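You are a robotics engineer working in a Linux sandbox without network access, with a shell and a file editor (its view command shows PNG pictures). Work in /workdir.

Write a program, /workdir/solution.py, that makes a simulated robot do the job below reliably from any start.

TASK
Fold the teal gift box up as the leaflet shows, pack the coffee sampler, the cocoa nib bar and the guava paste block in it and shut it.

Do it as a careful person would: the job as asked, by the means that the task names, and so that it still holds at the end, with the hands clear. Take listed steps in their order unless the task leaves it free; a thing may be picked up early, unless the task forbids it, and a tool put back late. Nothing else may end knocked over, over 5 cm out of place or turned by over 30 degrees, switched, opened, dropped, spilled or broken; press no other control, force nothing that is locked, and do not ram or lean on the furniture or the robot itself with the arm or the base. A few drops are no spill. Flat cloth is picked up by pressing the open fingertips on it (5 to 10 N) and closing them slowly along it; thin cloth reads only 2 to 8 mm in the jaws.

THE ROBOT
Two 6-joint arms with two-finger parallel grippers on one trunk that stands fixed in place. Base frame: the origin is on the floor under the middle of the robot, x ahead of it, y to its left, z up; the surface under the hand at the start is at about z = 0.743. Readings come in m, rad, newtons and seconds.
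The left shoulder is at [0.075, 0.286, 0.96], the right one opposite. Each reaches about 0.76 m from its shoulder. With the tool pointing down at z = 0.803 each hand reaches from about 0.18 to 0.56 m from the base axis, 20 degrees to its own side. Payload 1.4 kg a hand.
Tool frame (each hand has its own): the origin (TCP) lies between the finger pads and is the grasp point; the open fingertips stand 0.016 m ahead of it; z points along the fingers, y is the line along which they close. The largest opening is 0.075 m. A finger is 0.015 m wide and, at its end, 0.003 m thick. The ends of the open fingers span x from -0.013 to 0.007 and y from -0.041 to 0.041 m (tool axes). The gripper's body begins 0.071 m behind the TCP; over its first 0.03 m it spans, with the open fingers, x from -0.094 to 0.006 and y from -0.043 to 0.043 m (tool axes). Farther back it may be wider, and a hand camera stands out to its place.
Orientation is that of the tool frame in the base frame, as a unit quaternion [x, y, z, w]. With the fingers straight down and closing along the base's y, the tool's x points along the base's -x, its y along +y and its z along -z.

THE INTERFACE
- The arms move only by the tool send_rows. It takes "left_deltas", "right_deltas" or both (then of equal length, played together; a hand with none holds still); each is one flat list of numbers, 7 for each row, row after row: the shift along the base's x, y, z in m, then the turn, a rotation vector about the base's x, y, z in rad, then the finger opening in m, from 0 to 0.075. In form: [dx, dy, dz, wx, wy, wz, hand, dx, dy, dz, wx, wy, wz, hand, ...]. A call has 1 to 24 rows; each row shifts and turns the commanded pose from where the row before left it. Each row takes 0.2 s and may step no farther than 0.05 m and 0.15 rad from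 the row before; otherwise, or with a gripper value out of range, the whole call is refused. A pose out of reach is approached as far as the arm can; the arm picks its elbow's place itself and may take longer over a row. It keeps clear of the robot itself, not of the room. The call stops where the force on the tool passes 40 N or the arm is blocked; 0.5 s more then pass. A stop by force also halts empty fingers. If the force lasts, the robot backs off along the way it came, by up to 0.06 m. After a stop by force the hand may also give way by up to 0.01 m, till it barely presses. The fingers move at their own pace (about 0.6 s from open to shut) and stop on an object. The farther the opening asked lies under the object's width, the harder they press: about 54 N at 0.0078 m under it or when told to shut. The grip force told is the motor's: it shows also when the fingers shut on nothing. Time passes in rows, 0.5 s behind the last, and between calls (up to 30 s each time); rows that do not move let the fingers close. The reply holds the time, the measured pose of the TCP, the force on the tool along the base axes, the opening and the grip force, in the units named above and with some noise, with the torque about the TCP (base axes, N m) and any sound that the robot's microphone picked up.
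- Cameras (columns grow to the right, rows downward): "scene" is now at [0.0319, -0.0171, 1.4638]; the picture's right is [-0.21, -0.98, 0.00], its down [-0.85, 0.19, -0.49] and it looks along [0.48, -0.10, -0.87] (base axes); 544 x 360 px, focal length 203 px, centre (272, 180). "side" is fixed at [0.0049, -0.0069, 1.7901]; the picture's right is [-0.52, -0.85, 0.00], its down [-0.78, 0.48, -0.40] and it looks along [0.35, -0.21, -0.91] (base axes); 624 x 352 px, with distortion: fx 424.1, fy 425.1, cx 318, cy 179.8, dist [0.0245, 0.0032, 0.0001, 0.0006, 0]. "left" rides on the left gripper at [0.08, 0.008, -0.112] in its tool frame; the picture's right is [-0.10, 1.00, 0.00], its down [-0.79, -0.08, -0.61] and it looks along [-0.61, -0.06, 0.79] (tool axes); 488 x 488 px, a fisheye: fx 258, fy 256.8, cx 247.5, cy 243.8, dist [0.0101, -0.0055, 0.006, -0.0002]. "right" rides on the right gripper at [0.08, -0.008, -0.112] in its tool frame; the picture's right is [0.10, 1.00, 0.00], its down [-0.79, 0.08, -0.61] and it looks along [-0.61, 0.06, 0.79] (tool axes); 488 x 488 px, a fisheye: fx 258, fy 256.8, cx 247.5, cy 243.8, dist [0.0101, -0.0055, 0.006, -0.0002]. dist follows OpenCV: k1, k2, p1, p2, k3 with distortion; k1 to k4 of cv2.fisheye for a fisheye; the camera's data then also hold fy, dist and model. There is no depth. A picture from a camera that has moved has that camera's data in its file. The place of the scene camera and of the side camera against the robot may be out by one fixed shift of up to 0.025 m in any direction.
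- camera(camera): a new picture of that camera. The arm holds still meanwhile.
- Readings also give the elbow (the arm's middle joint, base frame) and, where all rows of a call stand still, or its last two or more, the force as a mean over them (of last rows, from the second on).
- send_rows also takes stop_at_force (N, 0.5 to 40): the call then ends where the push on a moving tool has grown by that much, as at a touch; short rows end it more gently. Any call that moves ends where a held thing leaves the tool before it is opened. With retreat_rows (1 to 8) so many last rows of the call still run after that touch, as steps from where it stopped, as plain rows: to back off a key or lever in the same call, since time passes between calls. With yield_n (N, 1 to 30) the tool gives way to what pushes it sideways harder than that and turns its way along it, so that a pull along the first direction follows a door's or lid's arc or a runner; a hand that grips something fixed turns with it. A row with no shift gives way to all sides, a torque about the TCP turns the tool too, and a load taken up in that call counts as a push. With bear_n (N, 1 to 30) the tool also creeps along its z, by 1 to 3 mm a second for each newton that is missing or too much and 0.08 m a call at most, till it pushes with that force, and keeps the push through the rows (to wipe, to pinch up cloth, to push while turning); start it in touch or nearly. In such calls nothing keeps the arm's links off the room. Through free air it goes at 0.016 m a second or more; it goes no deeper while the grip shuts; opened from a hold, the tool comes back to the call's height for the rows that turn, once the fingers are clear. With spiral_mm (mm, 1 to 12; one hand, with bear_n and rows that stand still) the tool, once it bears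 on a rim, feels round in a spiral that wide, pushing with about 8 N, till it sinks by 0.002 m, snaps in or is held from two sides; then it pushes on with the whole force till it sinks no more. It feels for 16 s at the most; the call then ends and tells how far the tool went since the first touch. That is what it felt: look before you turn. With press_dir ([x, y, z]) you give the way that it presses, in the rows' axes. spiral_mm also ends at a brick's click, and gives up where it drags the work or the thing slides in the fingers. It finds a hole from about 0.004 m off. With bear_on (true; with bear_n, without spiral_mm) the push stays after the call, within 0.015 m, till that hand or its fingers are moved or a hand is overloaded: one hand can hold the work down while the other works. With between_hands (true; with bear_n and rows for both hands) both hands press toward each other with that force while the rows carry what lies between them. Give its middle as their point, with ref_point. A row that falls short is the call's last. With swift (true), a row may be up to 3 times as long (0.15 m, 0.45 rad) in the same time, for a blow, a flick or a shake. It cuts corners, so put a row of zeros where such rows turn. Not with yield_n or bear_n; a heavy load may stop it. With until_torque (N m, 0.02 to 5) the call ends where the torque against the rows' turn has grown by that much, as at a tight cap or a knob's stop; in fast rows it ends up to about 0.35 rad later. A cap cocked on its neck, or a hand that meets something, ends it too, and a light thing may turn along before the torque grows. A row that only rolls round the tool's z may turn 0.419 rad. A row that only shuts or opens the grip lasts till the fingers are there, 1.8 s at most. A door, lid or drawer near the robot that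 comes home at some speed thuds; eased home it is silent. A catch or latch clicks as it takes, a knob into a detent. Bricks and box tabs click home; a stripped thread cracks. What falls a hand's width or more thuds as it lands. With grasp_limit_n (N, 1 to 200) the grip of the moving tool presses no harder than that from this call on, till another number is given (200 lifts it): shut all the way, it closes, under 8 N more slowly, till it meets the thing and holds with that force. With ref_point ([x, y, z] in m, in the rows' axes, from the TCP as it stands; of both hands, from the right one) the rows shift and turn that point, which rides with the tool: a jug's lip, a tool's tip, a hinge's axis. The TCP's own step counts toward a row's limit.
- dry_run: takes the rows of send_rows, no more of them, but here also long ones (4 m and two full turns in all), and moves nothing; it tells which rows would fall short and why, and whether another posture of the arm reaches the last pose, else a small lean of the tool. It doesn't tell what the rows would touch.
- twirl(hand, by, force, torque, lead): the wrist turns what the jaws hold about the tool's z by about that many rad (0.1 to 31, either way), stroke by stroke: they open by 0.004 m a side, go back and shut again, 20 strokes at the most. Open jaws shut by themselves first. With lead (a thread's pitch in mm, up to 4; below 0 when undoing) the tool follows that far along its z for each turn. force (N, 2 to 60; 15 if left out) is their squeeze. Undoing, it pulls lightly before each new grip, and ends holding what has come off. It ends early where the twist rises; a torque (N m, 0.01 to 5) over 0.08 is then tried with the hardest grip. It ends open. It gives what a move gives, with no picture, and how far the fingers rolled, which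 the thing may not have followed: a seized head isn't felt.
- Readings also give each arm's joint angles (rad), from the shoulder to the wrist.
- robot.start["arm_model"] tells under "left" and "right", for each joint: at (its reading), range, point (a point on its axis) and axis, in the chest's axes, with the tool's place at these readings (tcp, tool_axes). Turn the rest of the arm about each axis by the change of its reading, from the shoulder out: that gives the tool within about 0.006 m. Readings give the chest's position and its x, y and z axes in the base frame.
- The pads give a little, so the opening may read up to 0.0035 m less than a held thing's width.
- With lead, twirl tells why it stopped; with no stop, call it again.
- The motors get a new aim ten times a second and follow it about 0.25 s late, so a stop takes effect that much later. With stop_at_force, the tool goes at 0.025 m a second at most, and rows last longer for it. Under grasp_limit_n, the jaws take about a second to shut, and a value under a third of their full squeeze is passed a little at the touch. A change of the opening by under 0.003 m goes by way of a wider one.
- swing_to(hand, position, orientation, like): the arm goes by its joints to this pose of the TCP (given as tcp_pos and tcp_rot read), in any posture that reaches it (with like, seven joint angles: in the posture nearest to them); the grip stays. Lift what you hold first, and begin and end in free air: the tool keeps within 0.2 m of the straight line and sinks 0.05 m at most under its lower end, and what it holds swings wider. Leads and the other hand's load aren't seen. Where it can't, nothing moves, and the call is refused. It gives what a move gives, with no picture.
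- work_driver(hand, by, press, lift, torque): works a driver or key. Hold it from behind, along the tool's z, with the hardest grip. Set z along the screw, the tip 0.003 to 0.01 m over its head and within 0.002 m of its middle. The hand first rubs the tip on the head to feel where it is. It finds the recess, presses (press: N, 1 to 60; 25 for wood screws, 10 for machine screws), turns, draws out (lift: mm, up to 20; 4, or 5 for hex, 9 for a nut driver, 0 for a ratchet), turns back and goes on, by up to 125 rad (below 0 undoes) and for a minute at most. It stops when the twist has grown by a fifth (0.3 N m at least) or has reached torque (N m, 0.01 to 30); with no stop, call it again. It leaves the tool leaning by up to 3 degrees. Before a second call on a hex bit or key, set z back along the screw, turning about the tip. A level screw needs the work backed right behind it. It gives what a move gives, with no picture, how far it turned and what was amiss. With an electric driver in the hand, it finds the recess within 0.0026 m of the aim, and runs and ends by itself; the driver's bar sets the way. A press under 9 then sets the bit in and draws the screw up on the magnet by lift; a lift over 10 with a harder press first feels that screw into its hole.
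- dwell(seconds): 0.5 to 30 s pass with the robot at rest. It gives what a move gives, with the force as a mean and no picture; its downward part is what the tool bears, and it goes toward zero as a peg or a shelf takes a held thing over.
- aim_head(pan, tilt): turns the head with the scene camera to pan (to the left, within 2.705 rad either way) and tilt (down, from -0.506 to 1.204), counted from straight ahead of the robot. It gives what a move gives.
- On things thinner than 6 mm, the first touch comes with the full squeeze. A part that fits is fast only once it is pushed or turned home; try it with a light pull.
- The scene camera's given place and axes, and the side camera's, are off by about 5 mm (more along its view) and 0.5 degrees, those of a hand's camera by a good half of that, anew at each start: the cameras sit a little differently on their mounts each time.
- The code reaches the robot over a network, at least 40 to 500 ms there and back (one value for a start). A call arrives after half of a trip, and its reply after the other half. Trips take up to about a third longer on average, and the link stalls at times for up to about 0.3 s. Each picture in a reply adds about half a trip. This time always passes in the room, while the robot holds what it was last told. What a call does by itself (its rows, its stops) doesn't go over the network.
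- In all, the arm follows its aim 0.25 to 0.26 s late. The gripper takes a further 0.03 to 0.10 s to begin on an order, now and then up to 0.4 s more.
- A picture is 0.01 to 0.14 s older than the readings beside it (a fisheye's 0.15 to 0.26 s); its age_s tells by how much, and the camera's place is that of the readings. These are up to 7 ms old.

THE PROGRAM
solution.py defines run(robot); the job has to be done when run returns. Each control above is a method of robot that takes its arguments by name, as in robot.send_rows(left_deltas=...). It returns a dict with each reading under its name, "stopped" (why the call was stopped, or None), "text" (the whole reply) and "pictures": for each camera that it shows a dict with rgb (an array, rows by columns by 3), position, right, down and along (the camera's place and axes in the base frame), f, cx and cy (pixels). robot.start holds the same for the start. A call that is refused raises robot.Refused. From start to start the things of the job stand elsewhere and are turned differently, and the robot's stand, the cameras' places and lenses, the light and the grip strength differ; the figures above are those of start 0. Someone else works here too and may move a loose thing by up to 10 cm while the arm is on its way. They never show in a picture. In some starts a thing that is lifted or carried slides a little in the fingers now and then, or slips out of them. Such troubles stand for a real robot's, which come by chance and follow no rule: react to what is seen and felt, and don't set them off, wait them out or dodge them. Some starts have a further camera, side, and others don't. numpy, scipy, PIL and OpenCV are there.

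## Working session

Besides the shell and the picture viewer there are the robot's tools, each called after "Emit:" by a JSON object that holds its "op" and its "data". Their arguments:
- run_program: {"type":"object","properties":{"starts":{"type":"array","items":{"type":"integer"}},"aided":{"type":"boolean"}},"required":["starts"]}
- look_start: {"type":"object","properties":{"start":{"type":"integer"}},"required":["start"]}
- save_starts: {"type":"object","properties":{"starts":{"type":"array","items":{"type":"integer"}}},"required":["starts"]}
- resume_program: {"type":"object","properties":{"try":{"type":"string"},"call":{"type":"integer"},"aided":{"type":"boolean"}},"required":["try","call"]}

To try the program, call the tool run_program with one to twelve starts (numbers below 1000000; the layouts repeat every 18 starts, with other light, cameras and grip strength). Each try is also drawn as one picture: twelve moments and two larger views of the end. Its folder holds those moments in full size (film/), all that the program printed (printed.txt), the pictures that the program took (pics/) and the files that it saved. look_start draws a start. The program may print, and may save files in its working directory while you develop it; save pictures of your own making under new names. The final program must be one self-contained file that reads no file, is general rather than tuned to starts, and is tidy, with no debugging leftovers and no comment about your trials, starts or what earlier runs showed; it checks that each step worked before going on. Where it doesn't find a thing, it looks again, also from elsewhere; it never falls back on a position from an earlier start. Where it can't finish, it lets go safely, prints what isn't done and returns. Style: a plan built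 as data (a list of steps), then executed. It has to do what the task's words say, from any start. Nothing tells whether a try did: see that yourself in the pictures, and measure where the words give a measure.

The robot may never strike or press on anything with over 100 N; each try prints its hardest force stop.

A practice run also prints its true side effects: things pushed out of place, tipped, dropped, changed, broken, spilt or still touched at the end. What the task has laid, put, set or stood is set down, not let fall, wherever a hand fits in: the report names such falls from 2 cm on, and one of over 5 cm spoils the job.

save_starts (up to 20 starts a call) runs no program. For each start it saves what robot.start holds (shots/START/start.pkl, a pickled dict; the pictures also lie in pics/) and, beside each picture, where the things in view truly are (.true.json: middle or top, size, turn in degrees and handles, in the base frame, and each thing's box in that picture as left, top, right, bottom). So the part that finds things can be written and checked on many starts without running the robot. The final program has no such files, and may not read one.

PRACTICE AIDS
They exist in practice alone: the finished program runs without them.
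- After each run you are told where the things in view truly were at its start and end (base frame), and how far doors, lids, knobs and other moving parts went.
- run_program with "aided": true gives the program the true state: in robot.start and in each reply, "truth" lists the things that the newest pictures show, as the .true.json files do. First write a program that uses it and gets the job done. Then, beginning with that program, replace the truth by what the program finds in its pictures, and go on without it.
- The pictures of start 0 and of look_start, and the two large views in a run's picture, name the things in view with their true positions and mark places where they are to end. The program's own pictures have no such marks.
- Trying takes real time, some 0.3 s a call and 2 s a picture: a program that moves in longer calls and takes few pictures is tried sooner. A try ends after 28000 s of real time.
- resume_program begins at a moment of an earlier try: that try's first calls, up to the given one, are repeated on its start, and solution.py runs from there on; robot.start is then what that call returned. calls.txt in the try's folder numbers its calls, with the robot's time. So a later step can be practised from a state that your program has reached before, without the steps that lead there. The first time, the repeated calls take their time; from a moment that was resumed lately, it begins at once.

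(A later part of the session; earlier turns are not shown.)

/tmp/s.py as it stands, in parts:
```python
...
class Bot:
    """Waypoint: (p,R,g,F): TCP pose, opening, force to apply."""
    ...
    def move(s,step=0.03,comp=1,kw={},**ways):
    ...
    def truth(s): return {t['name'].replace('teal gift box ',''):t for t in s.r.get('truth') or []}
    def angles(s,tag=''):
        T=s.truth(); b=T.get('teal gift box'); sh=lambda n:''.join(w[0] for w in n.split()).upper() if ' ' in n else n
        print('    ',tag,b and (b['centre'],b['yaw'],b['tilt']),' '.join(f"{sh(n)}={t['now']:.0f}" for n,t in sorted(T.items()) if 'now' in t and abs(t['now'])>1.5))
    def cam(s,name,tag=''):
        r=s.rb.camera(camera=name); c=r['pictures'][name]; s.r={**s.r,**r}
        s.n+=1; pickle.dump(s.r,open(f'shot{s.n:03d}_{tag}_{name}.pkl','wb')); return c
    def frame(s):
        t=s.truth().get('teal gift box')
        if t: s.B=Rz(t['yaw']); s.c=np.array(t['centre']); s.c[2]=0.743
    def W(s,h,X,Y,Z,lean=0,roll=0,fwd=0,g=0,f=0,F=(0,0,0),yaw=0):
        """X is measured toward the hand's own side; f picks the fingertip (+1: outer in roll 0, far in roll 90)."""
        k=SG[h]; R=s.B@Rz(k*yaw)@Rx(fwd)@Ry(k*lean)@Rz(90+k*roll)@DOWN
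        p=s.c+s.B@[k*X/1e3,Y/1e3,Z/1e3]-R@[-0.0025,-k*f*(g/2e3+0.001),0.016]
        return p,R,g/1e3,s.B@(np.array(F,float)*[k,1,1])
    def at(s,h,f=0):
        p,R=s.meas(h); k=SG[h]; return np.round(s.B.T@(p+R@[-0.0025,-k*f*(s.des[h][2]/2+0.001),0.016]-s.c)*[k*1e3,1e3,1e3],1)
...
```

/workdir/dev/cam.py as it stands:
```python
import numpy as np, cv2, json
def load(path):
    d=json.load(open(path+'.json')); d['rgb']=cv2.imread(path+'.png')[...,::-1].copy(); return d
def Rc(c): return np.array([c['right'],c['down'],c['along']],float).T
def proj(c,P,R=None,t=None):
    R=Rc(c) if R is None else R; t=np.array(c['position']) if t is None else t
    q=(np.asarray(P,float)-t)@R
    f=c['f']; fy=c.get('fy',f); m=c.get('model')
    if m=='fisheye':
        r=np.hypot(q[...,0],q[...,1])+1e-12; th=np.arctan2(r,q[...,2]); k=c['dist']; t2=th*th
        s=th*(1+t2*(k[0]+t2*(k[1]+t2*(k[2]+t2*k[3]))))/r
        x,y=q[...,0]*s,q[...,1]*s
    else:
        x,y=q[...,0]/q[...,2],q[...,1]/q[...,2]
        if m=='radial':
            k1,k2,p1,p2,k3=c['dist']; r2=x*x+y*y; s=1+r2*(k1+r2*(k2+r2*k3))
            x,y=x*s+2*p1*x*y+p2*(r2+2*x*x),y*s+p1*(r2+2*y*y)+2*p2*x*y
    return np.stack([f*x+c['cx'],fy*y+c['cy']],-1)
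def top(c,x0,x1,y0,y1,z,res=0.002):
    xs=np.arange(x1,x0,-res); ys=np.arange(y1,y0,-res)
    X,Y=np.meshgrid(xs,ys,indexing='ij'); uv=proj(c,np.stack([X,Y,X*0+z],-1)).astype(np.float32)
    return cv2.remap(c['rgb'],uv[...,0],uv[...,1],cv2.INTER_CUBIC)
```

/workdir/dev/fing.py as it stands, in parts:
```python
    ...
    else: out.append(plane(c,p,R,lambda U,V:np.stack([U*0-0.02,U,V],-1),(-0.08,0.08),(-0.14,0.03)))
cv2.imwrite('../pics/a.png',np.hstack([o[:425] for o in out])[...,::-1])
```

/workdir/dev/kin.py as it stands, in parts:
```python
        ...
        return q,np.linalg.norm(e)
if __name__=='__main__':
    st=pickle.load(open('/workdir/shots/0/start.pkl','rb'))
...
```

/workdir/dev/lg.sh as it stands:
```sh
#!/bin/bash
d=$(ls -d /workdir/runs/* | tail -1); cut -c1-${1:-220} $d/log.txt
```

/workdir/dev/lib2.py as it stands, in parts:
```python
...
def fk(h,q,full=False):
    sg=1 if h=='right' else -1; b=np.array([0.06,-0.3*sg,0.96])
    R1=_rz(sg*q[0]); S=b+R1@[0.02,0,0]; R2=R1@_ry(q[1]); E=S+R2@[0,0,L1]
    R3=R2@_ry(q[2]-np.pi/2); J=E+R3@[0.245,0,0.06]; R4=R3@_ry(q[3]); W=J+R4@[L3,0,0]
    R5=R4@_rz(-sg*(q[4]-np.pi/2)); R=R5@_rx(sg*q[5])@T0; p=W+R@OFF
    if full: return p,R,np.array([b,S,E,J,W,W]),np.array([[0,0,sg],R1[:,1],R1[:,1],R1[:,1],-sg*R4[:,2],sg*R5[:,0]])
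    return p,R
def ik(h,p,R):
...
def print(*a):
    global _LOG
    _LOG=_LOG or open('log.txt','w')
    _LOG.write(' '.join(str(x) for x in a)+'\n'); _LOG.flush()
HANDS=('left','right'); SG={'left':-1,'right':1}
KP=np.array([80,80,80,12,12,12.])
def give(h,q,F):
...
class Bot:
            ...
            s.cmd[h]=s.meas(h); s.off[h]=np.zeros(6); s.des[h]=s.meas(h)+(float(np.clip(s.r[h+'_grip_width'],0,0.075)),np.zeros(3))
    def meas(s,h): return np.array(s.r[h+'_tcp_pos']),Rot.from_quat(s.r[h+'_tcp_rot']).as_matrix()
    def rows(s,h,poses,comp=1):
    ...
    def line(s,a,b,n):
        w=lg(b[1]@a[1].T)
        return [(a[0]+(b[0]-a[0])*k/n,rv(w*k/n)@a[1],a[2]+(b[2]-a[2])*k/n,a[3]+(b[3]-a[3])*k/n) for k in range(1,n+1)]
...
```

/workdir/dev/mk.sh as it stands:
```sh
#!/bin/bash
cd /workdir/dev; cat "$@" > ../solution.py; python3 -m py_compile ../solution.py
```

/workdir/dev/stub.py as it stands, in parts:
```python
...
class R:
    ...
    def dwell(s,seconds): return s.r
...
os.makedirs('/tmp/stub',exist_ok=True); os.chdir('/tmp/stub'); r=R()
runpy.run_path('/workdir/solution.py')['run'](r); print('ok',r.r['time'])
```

Emit:
{"op": "run_program", "data": {"starts": [4], "aided": true}}

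```text
start 4: the program ran to its end; ended at 83 s after 39 calls; force stops 0; side effects: giftbox is still touched; picture: runs/016_start4/film.png
truly, at the start (base frame, m): teal gift box middle [0.388, -0.04, 0.744], turned -82.0 degrees; coffee sampler middle [0.506, 0.228, 0.753], turned -143.0 degrees; teal gift box inside top [0.392, -0.039, 0.746], turned -82.0 degrees; cocoa nib bar middle [0.626, 0.323, 0.751], turned -95.0 degrees; guava paste block middle [0.291, -0.434, 0.751], turned -54.0 degrees; teal gift box right front ear middle [0.313, -0.174, 0.744], turned to -0.0 degrees (shut 90.0, open 0.0); teal gift box front wall middle [0.295, -0.052, 0.744], turned to 0.0 degrees (shut 90.0, open 0.0); teal gift box right outer wall middle [0.406, -0.169, 0.744], turned to -0.0 degrees (shut 90.0, open 0.0); teal gift box right wall top middle [0.411, -0.205, 0.744], turned to 0.0 degrees (shut 90.0, open 0.0); teal gift box right inner wall middle [0.416, -0.24, 0.744], turned to 0.0 degrees (shut 90.0, open 0.0); teal gift box right back ear middle [0.497, -0.148, 0.744], turned to 0.0 degrees (shut 90.0, open 0.0); teal gift box left front ear middle [0.28, 0.069, 0.744], turned to -0.0 degrees (shut 90.0, open 0.0); teal gift box back wall middle [0.482, -0.026, 0.744], turned to -0.0 degrees (shut 90.0, open 0.0); teal gift box left outer wall middle [0.37, 0.09, 0.745], turned to 0.0 degrees (shut 90.0, open 0.0); teal gift box left wall top middle [0.365, 0.126, 0.745], turned to 0.0 degrees (shut 90.0, open 0.0); teal gift box left back ear middle [0.463, 0.095, 0.744], turned to 0.0 degrees (shut 90.0, open 0.0)
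truly, at the end (base frame, m): teal gift box middle [0.389, -0.04, 0.744], turned -82.0 degrees; coffee sampler middle [0.506, 0.228, 0.753], turned -143.0 degrees; teal gift box inside top [0.393, -0.04, 0.746], turned -82.0 degrees; cocoa nib bar middle [0.626, 0.323, 0.751], turned -95.0 degrees; guava paste block middle [0.291, -0.434, 0.751], turned -54.0 degrees; teal gift box right front ear middle [0.312, -0.16, 0.769], turned to 61.2 degrees (shut 90.0, open 0.0); teal gift box back wall middle [0.482, -0.027, 0.745], turned to 0.0 degrees (shut 90.0, open 0.0); teal gift box left outer wall middle [0.371, 0.09, 0.745], turned to 0.1 degrees (shut 90.0, open 0.0); teal gift box left back ear middle [0.464, 0.094, 0.745], turned to 0.0 degrees (shut 90.0, open 0.0); teal gift box front wall middle [0.296, -0.053, 0.745], turned to 1.1 degrees (shut 90.0, open 0.0); teal gift box left wall top middle [0.366, 0.125, 0.745], turned to -0.0 degrees (shut 90.0, open 0.0); teal gift box left front ear middle [0.28, 0.069, 0.745], turned to 0.0 degrees (shut 90.0, open 0.0); teal gift box right outer wall middle [0.407, -0.17, 0.745], turned to 0.2 degrees (shut 90.0, open 0.0); teal gift box left inner wall middle [0.361, 0.16, 0.745], turned to -0.0 degrees (shut 90.0, open 0.0); teal gift box lid middle [0.573, -0.015, 0.745], turned to -0.0 degrees (shut 90.0, open 0.0); teal gift box right wall top middle [0.412, -0.205, 0.745], turned to -0.0 degrees (shut 90.0, open 0.0)
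truly, parts that move: teal gift box right front ear turns from 90 (shut) to 0 (open) degrees: -0 at the start, -0 to 112.1 on the way, 61.2 at the end; teal gift box front wall turns from 90 (shut) to 0 (open) degrees: 0 at the start, 0 to 3.1 on the way, 1.1 at the end; teal gift box right outer wall turns from 90 (shut) to 0 (open) degrees: -0 at the start, -0 to 0.2 on the way, 0.2 at the end; teal gift box right wall top turns from 90 (shut) to 0 (open) degrees: 0 at the start, 0 to 0 on the way, -0 at the end; teal gift box right inner wall turns from 90 (shut) to 0 (open) degrees: 0 at the start, 0 to 0 on the way, -0 at the end; teal gift box right back ear turns from 90 (shut) to 0 (open) degrees: 0 at the start, 0 to 0 on the way, 0 at the end; teal gift box left front ear turns from 90 (shut) to 0 (open) degrees: -0 at the start, -0 to -0 on the way, 0 at the end; teal gift box back wall turns from 90 (shut) to 0 (open) degrees: -0 at the start, -0 to -0 on the way, 0 at the end
```

```bash
cd /workdir/dev; ./lg.sh; python3 v.py - 4 0.8
```

```text
     pre [147.4 -84.6   0.6] ([0.388, -0.04, 0.744], -82.0, 0) 
     arc [146.3 -84.7  11.1] ([0.388, -0.04, 0.744], -82.0, 0) RFE=12
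     arc [142.  -84.4  24.6] ([0.388, -0.04, 0.744], -82.0, 0) RFE=27
     arc [136.9 -83.7  32.9] ([0.388, -0.04, 0.744], -82.0, 0) RFE=38
     arc [136.9 -82.9  33.1] ([0.388, -0.04, 0.744], -82.0, 0) RFE=38
     rest [169.6 -86.2  42.9] ([0.388, -0.04, 0.744], -82.0, 0) RFE=16
     in [112.5 -96.6   3. ] ([0.388, -0.04, 0.744], -82.0, 0) RFE=32
     lift [ 95.6 -95.6  18.2] ([0.388, -0.04, 0.744], -82.0, 0) FW=3 RFE=86
     lift [ 80.1 -95.1  32.7] ([0.388, -0.04, 0.744], -82.0, 0) RFE=112
     lift [ 73.9 -90.7  47.1] ([0.388, -0.04, 0.744], -82.0, 0) RFE=112
     lift [ 76.6 -55.2  52.2] ([0.388, -0.04, 0.744], -82.0, 0) RFE=62
     rest [  79.7 -124.4   47.4] ([0.388, -0.04, 0.744], -82.0, 0) RFE=62
     behind [  71.1 -128.2   23.4] ([0.388, -0.04, 0.744], -82.0, 0) RFE=62
     push [ 66.3 -60.2  37. ] ([0.388, -0.04, 0.744], -82.0, 0) RFE=62
     push [ 67.7 -32.5  49.2] ([0.388, -0.04, 0.744], -82.0, 0) RFE=62
     rest [  70.9 -118.4   37.9] ([0.388, -0.04, 0.744], -82.0, 0) RFE=62
     push [ 67.5 -32.   48.9] ([0.388, -0.04, 0.744], -82.0, 0) RFE=62
     10s [ 68.1 -31.4  48.6] ([0.388, -0.04, 0.744], -82.0, 0) RFE=62
     rest [  71.3 -118.    40.4] ([0.388, -0.04, 0.744], -82.0, 0) RFE=62
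     push [ 72.  -11.   38.4] ([0.389, -0.04, 0.744], -82.0, 0) RFE=61
     push [74.6 -7.2 17. ] ([0.389, -0.04, 0.744], -82.0, 0) RFE=61
     push [ 76.8 -16.4   3. ] ([0.389, -0.04, 0.744], -82.0, 0) RFE=61
     push [ 76.1 -17.4   2. ] ([0.389, -0.04, 0.744], -82.0, 0) RFE=61
     rest [  71.2 -109.8   70.1] ([0.389, -0.04, 0.744], -82.0, 0) RFE=61
     5s [  71.1 -110.5   69.8] ([0.389, -0.04, 0.744], -82.0, 0) RFE=61
```

View /workdir/pics/a.png

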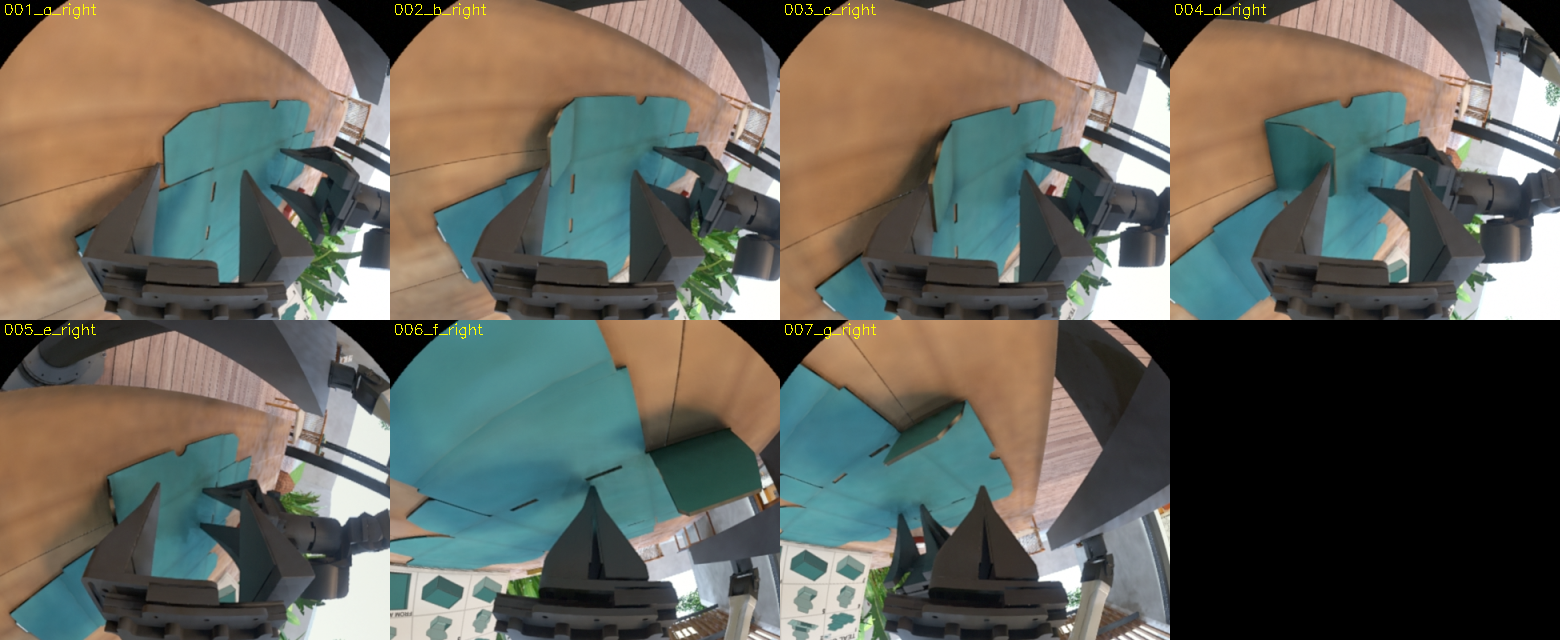

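```bash
cd /workdir/dev; cat > e11.py <<'E'
def run(robot):
    b=Bot(robot); b.frame(); W=b.W
    L=lambda *a,**k:W('left',*a,**k); Rr=lambda *a,**k:W('right',*a,**k)
    H=dict(lean=30,roll=90,g=40); S=dict(lean=22,roll=90,g=50,f=-1,fwd=12)
    def rep(t,f=-1): b.angles(f"{t} {b.at('right',f)}")
    X=70
    b.move(right=[Rr(X,-132,70,**S)])
    b.move(left=[L(60,30,50,**H)]); b.move(left=[L(60,30,3,**H),L(60,30,3,F=(0,0,-22),**H)],step=0.015)
    pre=16
    b.move(right=[Rr(X,-132,22,**S),Rr(X,-132,2,**S)],step=0.008); b.cam('right','a'); z=b.at('right',-1)[2]
    b.move(right=[Rr(X,-132,z,F=(0,0,-9),**S),Rr(X,-125.5,z,F=(0,pre,-12),**S)]+[Rr(X,-125.5,z,F=(0,pre,f),**S) for f in np.arange(-10,0.1,2.)]); rep('pre')
    def arc(A):
        out=[]
        for a in np.radians(A):
            n=pre*(1-0.4*a); t=2+3*a
            out.append(Rr(X,-61.5-64*np.cos(a),z+64*np.sin(a),F=(0,n*np.cos(a)+t*np.sin(a),-n*np.sin(a)+t*np.cos(a)),**S))
        return out
    for A in([3,6,10],[15,20,25],[32,40],[48,56]): b.move(right=arc(A)); rep('arc')
    b.cam('right','b')
    b.move(right=[Rr(X,-97,z+53,**S),Rr(X,-135,45,**S)]); rep('rest'); b.frame()
    a0=b.truth()['front wall']['now']
    if 0<=a0<8: return
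    S['lean']=30
    b.move(right=[Rr(X,-135,z+5,**S)])
    P=lambda a,r,t:Rr(X,-61.5-r*np.cos(np.radians(a))-2*np.sin(np.radians(a)),z+r*np.sin(np.radians(a))-2*np.cos(np.radians(a)),F=(0,t*np.sin(np.radians(a)),t*np.cos(np.radians(a))),**S)
    b.move(right=[Rr(X,-120,z+6,**S),P(30,55,0),P(60,48,0)],step=0.012); rep('p60')
    b.move(right=[P(90,46,0)],step=0.012); rep('p90'); b.cam('right','c')
    b.move(right=[P(60,48,0),P(30,55,0)]); rep('rest')
    b.move(right=[P(60,48,0),P(90,46,0)],step=0.015); rep('p90'); b.r=robot.dwell(seconds=10); rep('10s')
    b.move(right=[P(60,48,0),P(30,55,0)]); rep('rest')
    S['g']=30
    b.move(right=[P(60,48,0),P(90,46,0),P(120,46,0)],step=0.015); rep('p120')
    b.move(right=[P(90,48,0),P(60,48,0),P(40,50,0)]); rep('rest')
    b.move(right=[P(60,48,0),P(90,46,0),P(120,46,2),P(150,46,4)],step=0.015); rep('p150')
    b.move(right=[P(165,46,8)],step=0.015); rep('p165'); b.cam('right','f')
    b.move(right=[P(150,48,0),P(120,48,0),P(90,48,0),P(60,50,0)]); rep('rest'); b.cam('right','g')
    b.r=robot.dwell(seconds=5); rep('5s')
E
./mk.sh lib2.py e11.py; sed "s/<8: return/<-15: return/" ../solution.py > /tmp/s.py; sed -i "s#runpy.run_path('/workdir/solution.py')#runpy.run_path(sys.argv[2] if len(sys.argv)>2 else '/workdir/solution.py')#" stub.py; python3 stub.py 4 /tmp/s.py
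```

```text
ok 38.50000000000001
```

Emit:
{"op": "run_program", "data": {"starts": [4], "aided": true}}

```text
start 4: the program ran to its end; ended at 28 s after 12 calls; force stops 0; side effects: giftbox is still touched; picture: runs/017_start4/film.png
truly, at the start (base frame, m): teal gift box middle [0.388, -0.04, 0.744], turned -82.0 degrees; coffee sampler middle [0.506, 0.228, 0.753], turned -143.0 degrees; teal gift box inside top [0.392, -0.039, 0.746], turned -82.0 degrees; cocoa nib bar middle [0.626, 0.323, 0.751], turned -95.0 degrees; guava paste block middle [0.291, -0.434, 0.751], turned -54.0 degrees; teal gift box right front ear middle [0.313, -0.174, 0.744], turned to -0.0 degrees (shut 90.0, open 0.0); teal gift box front wall middle [0.295, -0.052, 0.744], turned to 0.0 degrees (shut 90.0, open 0.0); teal gift box right outer wall middle [0.406, -0.169, 0.744], turned to -0.0 degrees (shut 90.0, open 0.0); teal gift box right wall top middle [0.411, -0.205, 0.744], turned to 0.0 degrees (shut 90.0, open 0.0); teal gift box right inner wall middle [0.416, -0.24, 0.744], turned to 0.0 degrees (shut 90.0, open 0.0); teal gift box right back ear middle [0.497, -0.148, 0.744], turned to 0.0 degrees (shut 90.0, open 0.0); teal gift box left front ear middle [0.28, 0.069, 0.744], turned to -0.0 degrees (shut 90.0, open 0.0); teal gift box back wall middle [0.482, -0.026, 0.744], turned to -0.0 degrees (shut 90.0, open 0.0); teal gift box left outer wall middle [0.37, 0.09, 0.745], turned to 0.0 degrees (shut 90.0, open 0.0); teal gift box left wall top middle [0.365, 0.126, 0.745], turned to 0.0 degrees (shut 90.0, open 0.0); teal gift box left back ear middle [0.463, 0.095, 0.744], turned to 0.0 degrees (shut 90.0, open 0.0)
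truly, at the end (base frame, m): teal gift box middle [0.4, -0.041, 0.744], turned -76.0 degrees; coffee sampler middle [0.506, 0.228, 0.753], turned -143.0 degrees; teal gift box inside top [0.404, -0.04, 0.746], turned -76.0 degrees; cocoa nib bar middle [0.626, 0.323, 0.751], turned -95.0 degrees; guava paste block middle [0.291, -0.434, 0.751], turned -54.0 degrees; teal gift box left outer wall middle [0.368, 0.086, 0.745], turned to 0.0 degrees (shut 90.0, open 0.0); teal gift box left back ear middle [0.46, 0.101, 0.745], turned to 0.1 degrees (shut 90.0, open 0.0); teal gift box back wall middle [0.491, -0.018, 0.745], turned to 0.0 degrees (shut 90.0, open 0.0); teal gift box right front ear middle [0.34, -0.182, 0.745], turned to 0.2 degrees (shut 90.0, open 0.0); teal gift box front wall middle [0.309, -0.064, 0.745], turned to 0.1 degrees (shut 90.0, open 0.0); teal gift box left wall top middle [0.359, 0.121, 0.745], turned to -0.0 degrees (shut 90.0, open 0.0); teal gift box left front ear middle [0.28, 0.055, 0.745], turned to 0.1 degrees (shut 90.0, open 0.0); teal gift box left inner wall middle [0.351, 0.155, 0.745], turned to -0.0 degrees (shut 90.0, open 0.0); teal gift box right outer wall middle [0.432, -0.168, 0.745], turned to 0.4 degrees (shut 90.0, open 0.0); teal gift box left lid wing middle [0.554, 0.113, 0.745], turned to 0.0 degrees (shut 90.0, open 0.0); teal gift box lid middle [0.581, 0.005, 0.745], turned to -0.0 degrees (shut 90.0, open 0.0)
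truly, parts that move: teal gift box right front ear turns from 90 (shut) to 0 (open) degrees: -0 at the start, -0 to 0.2 on the way, 0.2 at the end; teal gift box front wall turns from 90 (shut) to 0 (open) degrees: 0 at the start, 0 to 0.1 on the way, 0.1 at the end; teal gift box right outer wall turns from 90 (shut) to 0 (open) degrees: -0 at the start, -0 to 0.4 on the way, 0.4 at the end; teal gift box right wall top turns from 90 (shut) to 0 (open) degrees: 0 at the start, 0 to 0 on the way, -0 at the end; teal gift box right inner wall turns from 90 (shut) to 0 (open) degrees: 0 at the start, 0 to 0 on the way, 0 at the end; teal gift box right back ear turns from 90 (shut) to 0 (open) degrees: 0 at the start, 0 to 0 on the way, 0 at the end; teal gift box left front ear turns from 90 (shut) to 0 (open) degrees: -0 at the start, -0 to 0.1 on the way, 0.1 at the end; teal gift box back wall turns from 90 (shut) to 0 (open) degrees: -0 at the start, -0 to -0 on the way, 0 at the end
```

```bash
cd /workdir/dev; ./lg.sh; python3 v.py - 5 0.7
```

```text
     pre [ 50.4 -12.4  53.7] ([0.4, -0.041, 0.744], -76.0, 0) 
     arc [ 50.  -12.4  70.7] ([0.4, -0.041, 0.744], -76.0, 0) 
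     arc [ 56.4 -28.   70.2] ([0.4, -0.041, 0.744], -76.0, 0) 
     arc [ 62.2 -39.5  70.4] ([0.4, -0.041, 0.744], -76.0, 0) 
     arc [ 67.4 -42.8  71.3] ([0.4, -0.041, 0.744], -76.0, 0) 
     rest [  70.4 -134.2   45.3] ([0.4, -0.041, 0.744], -76.0, 0) 
```

View /workdir/pics/a.png

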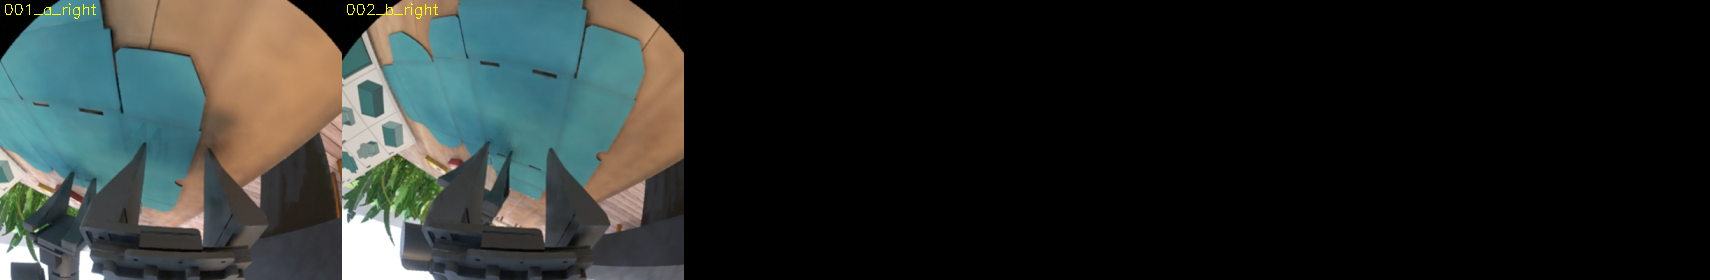

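```bash
cd /workdir/dev; cat > fitk.py <<'E'
import glob,pickle,numpy as np,builtins
exec(open('lib2.py').read()); print=builtins.print
A=[];T=[];S=[]
for f in sorted(glob.glob('../runs/01[2-9]*/rec.pkl')):
    rec=pickle.load(open(f,'rb'))
    for hs,cmd,des,r in rec:
      for h in ([hs] if isinstance(hs,str) else hs):
        if r.get('stopped'): continue
        qc=ik(h,*cmd[h])[0]
        qm=ik(h,np.array(r[h+'_tcp_pos']),Rot.from_quat(r[h+'_tcp_rot']).as_matrix())[0]
        p,R,O,Ax=fk(h,qm,True); J=np.vstack([np.cross(Ax,p-O).T,Ax.T])
        if '014' in f: continue
        A.append(qc-qm); T.append(-J.T@np.r_[r[h+'_force'],r[h+'_torque']])
A=np.array(A);T=np.array(T)
import cv2
ims=[]
for j in range(6):
    m=np.abs(A[:,j])>0.025
    print(j,m.sum(),np.polyfit(A[m,j],T[m,j],1) if m.sum()>3 else '',(A[m,j]@T[m,j])/(A[m,j]@A[m,j]+1e-9))
    im=np.full((300,300,3),255,np.uint8); sx=np.abs(A[:,j]).max()*1.1; sy=np.abs(T[:,j]).max()*1.1
    cv2.line(im,(150,0),(150,300),(200,)*3);cv2.line(im,(0,150),(300,150),(200,)*3)
    for a,t in zip(A[:,j],T[:,j]): cv2.circle(im,(int(150+150*a/sx),int(150-150*t/sy)),2,(0,0,0),-1)
    cv2.putText(im,f'J{j+1} x {sx:.3f} y {sy:.2f}',(3,14),0,0.5,(0,0,255)); ims.append(im)
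cv2.imwrite('../pics/a.png',np.hstack(ims))
E
python3 fitk.py
```

```text
0 54 [86.6537 -0.3639] 77.48539560808884
1 26 [61.9334  0.6167] 66.08345767023387
2 9 [39.8041  1.7135] 66.51411656461507
3 22 [10.0773 -0.1919] 9.846287917424085
4 67 [11.3925 -0.1397] 12.629963959670699
5 13 [15.2961 -0.0837] 12.733334818055134
```

View /workdir/pics/a.png

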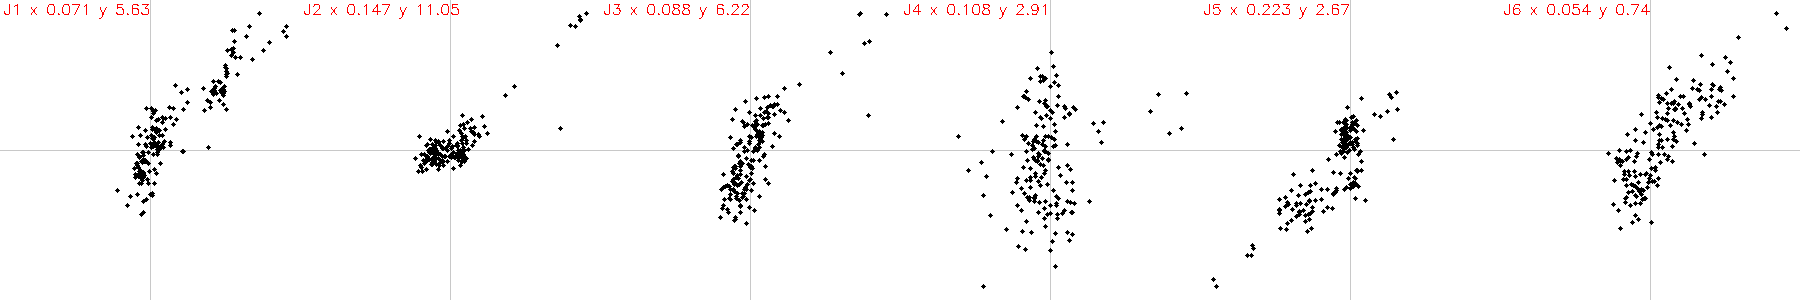

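```bash
cd /workdir/dev; sed -i 's/KP=np.array(\[80,80,80,12,12,12.\])/KP=np.array([80,80,80,10,10,10.])/' lib2.py; cat > e12.py <<'E'
def run(robot):
    b=Bot(robot); b.frame(); W=b.W
    park={'left':W('left',230,-30,200,lean=10,g=75),'right':W('right',230,-30,200,lean=10,g=75)}
    b.move(left=[park['left']],right=[park['right']],step=0.045); b.cam('scene','p')
    for h in HANDS:
        for X,Y,Z,k in ((150,-40,130,dict(lean=0)),(130,90,60,dict(lean=10,fwd=10)),(60,200,70,dict(lean=15,fwd=35)),(0,60,150,dict(lean=20,fwd=25,roll=30)),
                (40,-95,50,dict(lean=0,roll=90)),(40,-95,50,dict(lean=35,roll=90)),(170,0,40,dict(lean=45)),(190,0,30,dict(lean=-30)),(190,0,30,dict(lean=0)),(90,90,30,dict(lean=10,roll=90)),(0,0,90,dict(lean=30,roll=90,fwd=25))):
            try: b.move(**{h:[W(h,X,Y,Z,g=75,**k)]},step=0.045); b.cam(h,'c')
            except RuntimeError as e: print(X,Y,Z,k,e)
        b.move(**{h:[park[h]]},step=0.045)
E
./mk.sh lib2.py e12.py; python3 stub.py 9; cut -c1-200 /tmp/stub/log.txt
```

```text
ok 61.80000000000001
     pre [48.1 -4.6 58.2] ([0.388, -0.04, 0.744], -82.0, 0) 
     arc [48.4 -8.6 73. ] ([0.388, -0.04, 0.744], -82.0, 0) 
     arc [ 55.  -24.3  72.8] ([0.388, -0.04, 0.744], -82.0, 0) 
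     arc [ 60.8 -35.   73. ] ([0.388, -0.04, 0.744], -82.0, 0) 
     arc [ 67.  -42.7  65.8] ([0.388, -0.04, 0.744], -82.0, 0) 
     rest [  70.1 -135.2   46.1] ([0.388, -0.04, 0.744], -82.0, 0) 
     p60 [ 70. -87.  37.] ([0.388, -0.04, 0.744], -82.0, 0) 
     p90 [ 70.1 -63.2  42.3] ([0.388, -0.04, 0.744], -82.0, 0) 
     rest [  70.  -110.3   25.1] ([0.388, -0.04, 0.744], -82.0, 0) 
     p90 [ 70.1 -63.2  42.3] ([0.388, -0.04, 0.744], -82.0, 0) 
     10s [ 70.1 -63.2  42.3] ([0.388, -0.04, 0.744], -82.0, 0) 
     rest [  70.  -110.3   25.1] ([0.388, -0.04, 0.744], -82.0, 0) 
     p120 [ 70.2 -40.   36.8] ([0.388, -0.04, 0.744], -82.0, 0) 
     rest [  70.1 -101.3   30. ] ([0.388, -0.04, 0.744], -82.0, 0) 
     p150 [ 73.7 -15.1  17.6] ([0.388, -0.04, 0.744], -82.0, 0) 
     p165 [ 80.2 -24.7  -4.6] ([0.388, -0.04, 0.744], -82.0, 0) 
     rest [ 70.  -88.5  41.7] ([0.388, -0.04, 0.744], -82.0, 0) 
     5s [ 70.  -88.5  41.7] ([0.388, -0.04, 0.744], -82.0, 0) 
```

Emit:
{"op": "run_program", "data": {"starts": [9,4], "aided": true}}

```text
start 9: the program ran to its end; ended at 60 s after 48 calls; force stops 0; side effects: none; picture: runs/018_start9/film.png
truly, at the start (base frame, m): teal gift box middle [0.366, -0.004, 0.744], turned -89.0 degrees; coffee sampler middle [0.4, 0.327, 0.753], turned 143.0 degrees; teal gift box inside top [0.37, -0.004, 0.746], turned -89.0 degrees; cocoa nib bar middle [0.624, 0.332, 0.751], turned 88.0 degrees; guava paste block middle [0.538, -0.268, 0.751], turned -2.0 degrees; teal gift box right front ear middle [0.276, -0.128, 0.744], turned to -0.0 degrees (shut 90.0, open 0.0); teal gift box front wall middle [0.273, -0.006, 0.744], turned to 0.0 degrees (shut 90.0, open 0.0); teal gift box left front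 ear middle [0.272, 0.117, 0.744], turned to -0.0 degrees (shut 90.0, open 0.0); teal gift box left wall top middle [0.364, 0.163, 0.744], turned to 0.0 degrees (shut 90.0, open 0.0); teal gift box left outer wall middle [0.364, 0.127, 0.744], turned to 0.0 degrees (shut 90.0, open 0.0); teal gift box left inner wall middle [0.363, 0.198, 0.744], turned to 0.0 degrees (shut 90.0, open 0.0); teal gift box right outer wall middle [0.369, -0.135, 0.744], turned to 0.0 degrees (shut 90.0, open 0.0); teal gift box right wall top middle [0.369, -0.171, 0.744], turned to 0.0 degrees (shut 90.0, open 0.0); teal gift box right inner wall middle [0.37, -0.206, 0.744], turned to 0.0 degrees (shut 90.0, open 0.0); teal gift box left back ear middle [0.457, 0.12, 0.744], turned to 0.0 degrees (shut 90.0, open 0.0); teal gift box right back ear middle [0.461, -0.125, 0.744], turned to 0.0 degrees (shut 90.0, open 0.0)
truly, at the end (base frame, m): teal gift box middle [0.366, -0.004, 0.744], turned -89.0 degrees; coffee sampler middle [0.4, 0.327, 0.753], turned 143.0 degrees; teal gift box inside top [0.37, -0.004, 0.746], turned -89.0 degrees; cocoa nib bar middle [0.624, 0.332, 0.751], turned 88.0 degrees; guava paste block middle [0.538, -0.268, 0.751], turned -2.0 degrees; teal gift box right inner wall middle [0.37, -0.206, 0.744], turned to 0.0 degrees (shut 90.0, open 0.0); teal gift box left inner wall middle [0.363, 0.198, 0.744], turned to 0.0 degrees (shut 90.0, open 0.0); teal gift box right wall top middle [0.369, -0.171, 0.744], turned to 0.0 degrees (shut 90.0, open 0.0); teal gift box left wall top middle [0.364, 0.163, 0.744], turned to 0.0 degrees (shut 90.0, open 0.0); teal gift box right outer wall middle [0.369, -0.135, 0.744], turned to 0.0 degrees (shut 90.0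, open 0.0); teal gift box left outer wall middle [0.364, 0.127, 0.744], turned to 0.0 degrees (shut 90.0, open 0.0); teal gift box right front ear middle [0.276, -0.128, 0.744], turned to -0.0 degrees (shut 90.0, open 0.0); teal gift box left front ear middle [0.272, 0.117, 0.744], turned to -0.0 degrees (shut 90.0, open 0.0); teal gift box right back ear middle [0.461, -0.125, 0.744], turned to 0.0 degrees (shut 90.0, open 0.0); teal gift box left back ear middle [0.457, 0.12, 0.744], turned to 0.0 degrees (shut 90.0, open 0.0); teal gift box front wall middle [0.273, -0.006, 0.744], turned to 0.0 degrees (shut 90.0, open 0.0)
truly, parts that move: teal gift box right front ear turns from 90 (shut) to 0 (open) degrees: -0 at the start, -0 to -0 on the way, -0 at the end; teal gift box front wall turns from 90 (shut) to 0 (open) degrees: 0 at the start, 0 to 0 on the way, 0 at the end; teal gift box left front ear turns from 90 (shut) to 0 (open) degrees: -0 at the start, -0 to -0 on the way, -0 at the end; teal gift box left wall top turns from 90 (shut) to 0 (open) degrees: 0 at the start, 0 to 0 on the way, 0 at the end; teal gift box left outer wall turns from 90 (shut) to 0 (open) degrees: 0 at the start, 0 to 0 on the way, 0 at the end; teal gift box left inner wall turns from 90 (shut) to 0 (open) degrees: 0 at the start, 0 to 0 on the way, 0 at the end; teal gift box right outer wall turns from 90 (shut) to 0 (open) degrees: 0 at the start, 0 to 0 on the way, 0 at the end; teal gift box right wall top turns from 90 (shut) to 0 (open) degrees: 0 at the start, 0 to 0 on the way, 0 at the end

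start 4: the program ran to its end; ended at 89 s after 48 calls; force stops 0; side effects: none; picture: runs/018_start4/film.png
truly, at the start (base frame, m): teal gift box middle [0.388, -0.04, 0.744], turned -82.0 degrees; coffee sampler middle [0.506, 0.228, 0.753], turned -143.0 degrees; teal gift box inside top [0.392, -0.039, 0.746], turned -82.0 degrees; cocoa nib bar middle [0.626, 0.323, 0.751], turned -95.0 degrees; guava paste block middle [0.291, -0.434, 0.751], turned -54.0 degrees; teal gift box right front ear middle [0.313, -0.174, 0.744], turned to -0.0 degrees (shut 90.0, open 0.0); teal gift box front wall middle [0.295, -0.052, 0.744], turned to 0.0 degrees (shut 90.0, open 0.0); teal gift box right outer wall middle [0.406, -0.169, 0.744], turned to -0.0 degrees (shut 90.0, open 0.0); teal gift box right wall top middle [0.411, -0.205, 0.744], turned to 0.0 degrees (shut 90.0, open 0.0); teal gift box right inner wall middle [0.416, -0.24, 0.744], turned to 0.0 degrees (shut 90.0, open 0.0); teal gift box right back ear middle [0.497, -0.148, 0.744], turned to 0.0 degrees (shut 90.0, open 0.0); teal gift box left front ear middle [0.28, 0.069, 0.744], turned to -0.0 degrees (shut 90.0, open 0.0); teal gift box back wall middle [0.482, -0.026, 0.744], turned to -0.0 degrees (shut 90.0, open 0.0); teal gift box left outer wall middle [0.37, 0.09, 0.745], turned to 0.0 degrees (shut 90.0, open 0.0); teal gift box left wall top middle [0.365, 0.126, 0.745], turned to 0.0 degrees (shut 90.0, open 0.0); teal gift box left back ear middle [0.463, 0.095, 0.744], turned to 0.0 degrees (shut 90.0, open 0.0)
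truly, at the end (base frame, m): teal gift box middle [0.388, -0.04, 0.744], turned -82.0 degrees; coffee sampler middle [0.506, 0.228, 0.753], turned -143.0 degrees; teal gift box inside top [0.392, -0.039, 0.746], turned -82.0 degrees; cocoa nib bar middle [0.626, 0.323, 0.751], turned -95.0 degrees; guava paste block middle [0.291, -0.434, 0.751], turned -54.0 degrees; teal gift box right inner wall middle [0.416, -0.24, 0.744], turned to 0.0 degrees (shut 90.0, open 0.0); teal gift box left inner wall middle [0.36, 0.161, 0.745], turned to 0.0 degrees (shut 90.0, open 0.0); teal gift box right wall top middle [0.411, -0.205, 0.744], turned to 0.0 degrees (shut 90.0, open 0.0); teal gift box left wall top middle [0.365, 0.126, 0.745], turned to 0.0 degrees (shut 90.0, open 0.0); teal gift box right outer wall middle [0.406, -0.169, 0.744], turned to -0.0 degrees (shut 90.0, open 0.0); teal gift box left outer wall middle [0.37, 0.09, 0.745], turned to 0.0 degrees (shut 90.0, open 0.0); teal gift box right front ear middle [0.313, -0.174, 0.744], turned to -0.0 degrees (shut 90.0, open 0.0); teal gift box left front ear middle [0.28, 0.069, 0.744], turned to -0.0 degrees (shut 90.0, open 0.0); teal gift box right back ear middle [0.497, -0.148, 0.744], turned to 0.0 degrees (shut 90.0, open 0.0); teal gift box left back ear middle [0.463, 0.095, 0.744], turned to 0.0 degrees (shut 90.0, open 0.0); teal gift box front wall middle [0.295, -0.052, 0.744], turned to 0.0 degrees (shut 90.0, open 0.0)
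truly, parts that move: teal gift box right front ear turns from 90 (shut) to 0 (open) degrees: -0 at the start, -0 to -0 on the way, -0 at the end; teal gift box front wall turns from 90 (shut) to 0 (open) degrees: 0 at the start, 0 to 0 on the way, 0 at the end; teal gift box right outer wall turns from 90 (shut) to 0 (open) degrees: -0 at the start, -0 to -0 on the way, -0 at the end; teal gift box right wall top turns from 90 (shut) to 0 (open) degrees: 0 at the start, 0 to 0 on the way, 0 at the end; teal gift box right inner wall turns from 90 (shut) to 0 (open) degrees: 0 at the start, 0 to 0 on the way, 0 at the end; teal gift box right back ear turns from 90 (shut) to 0 (open) degrees: 0 at the start, 0 to 0 on the way, 0 at the end; teal gift box left front ear turns from 90 (shut) to 0 (open) degrees: -0 at the start, -0 to -0 on the way, -0 at the end; teal gift box back wall turns from 90 (shut) to 0 (open) degrees: -0 at the start, -0 to -0 on the way, -0 at the end
```

```bash
cd /workdir/dev; ls ../runs | tail -3; ./lg.sh; python3 v.py 018 6 0.6 2-13
```

```text
017_start4
018_start4
018_start9cut: /workdir/runs/018_start9/log.txt: No such file or directory
```

View /workdir/pics/a.png

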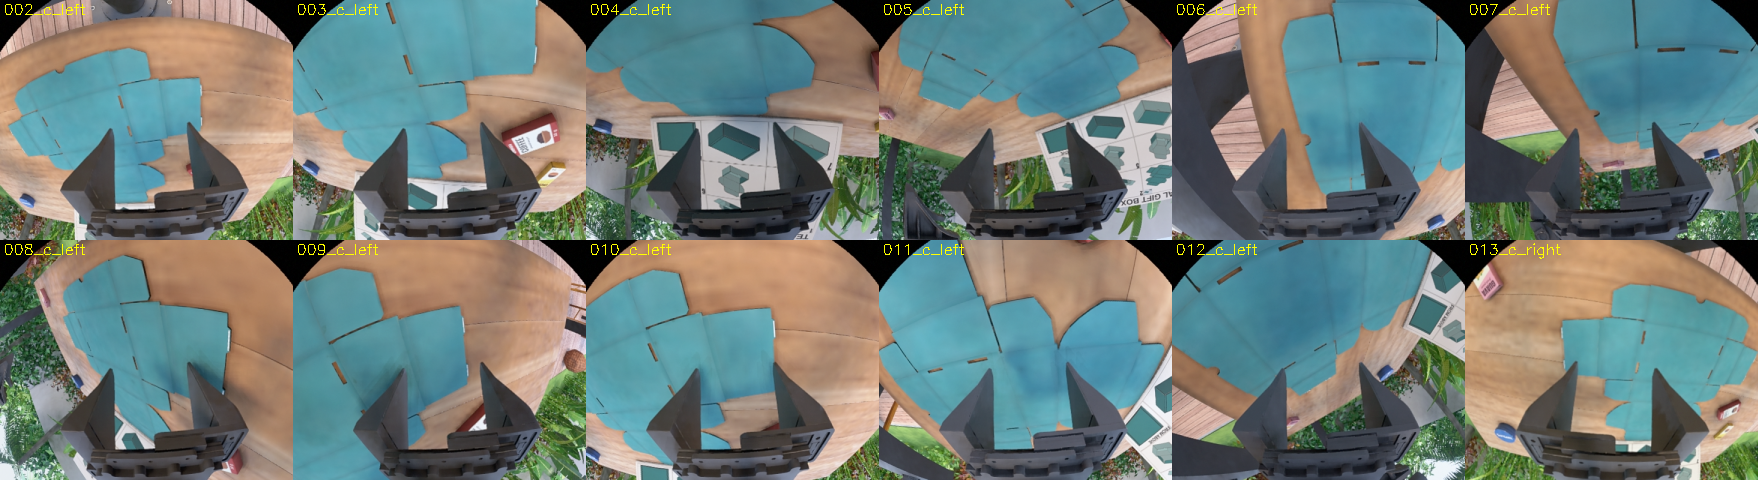

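```bash
cd /workdir/dev; cat > rect.py <<'E'
from cam import *
import pickle,glob,sys
def rz(a): a=np.radians(a); return np.array([[np.cos(a),-np.sin(a),0],[np.sin(a),np.cos(a),0],[0,0,1]])
def shot(run,n):
    r=pickle.load(open(glob.glob(f'/workdir/runs/{run}/shot{n:03d}*')[0],'rb')); return r,list(r['pictures'].values())[0]
def boxpose(r):
    t=[t for t in r['truth'] if t['name']=='teal gift box'][0]; return rz(t['yaw']),np.array(t['centre'][:2]+[0.743])
def rect(c,B,o,X,Y,res=0.4,R=None,t=None,z=3):
    U,V=np.meshgrid(np.arange(X[0],X[1],res),np.arange(Y[1],Y[0],-res)); P=np.stack([U,V,U*0+z],-1)/1e3@B.T+o
    uv=proj(c,P,R,t).astype(np.float32); im=cv2.remap(c['rgb'],uv[...,0],uv[...,1],cv2.INTER_CUBIC)
    for a in range(int(np.ceil(X[0]/20))*20,X[1],20):
        x=int((a-X[0])/res); im[:,x]=im[:,x]*0.7+60; cv2.putText(im,str(a),(x,10),0,0.35,(255,255,0))
    for a in range(int(np.ceil(Y[0]/20))*20+20,Y[1],20):
        y=int((Y[1]-a)/res); im[y]=im[y]*0.7+60; cv2.putText(im,str(a),(0,y),0,0.35,(255,255,0))
    return im
if __name__=='__main__':
    out=[]
    for n in (13,14,15):
        r,c=shot('018_start9',n); B,o=boxpose(r); out.append(rect(c,B,o,(-20,260),(-140,320),0.5))
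    cv2.imwrite('../pics/a.png',np.hstack(out)[...,::-1])
E
python3 rect.py
```

```text
(no output)
```

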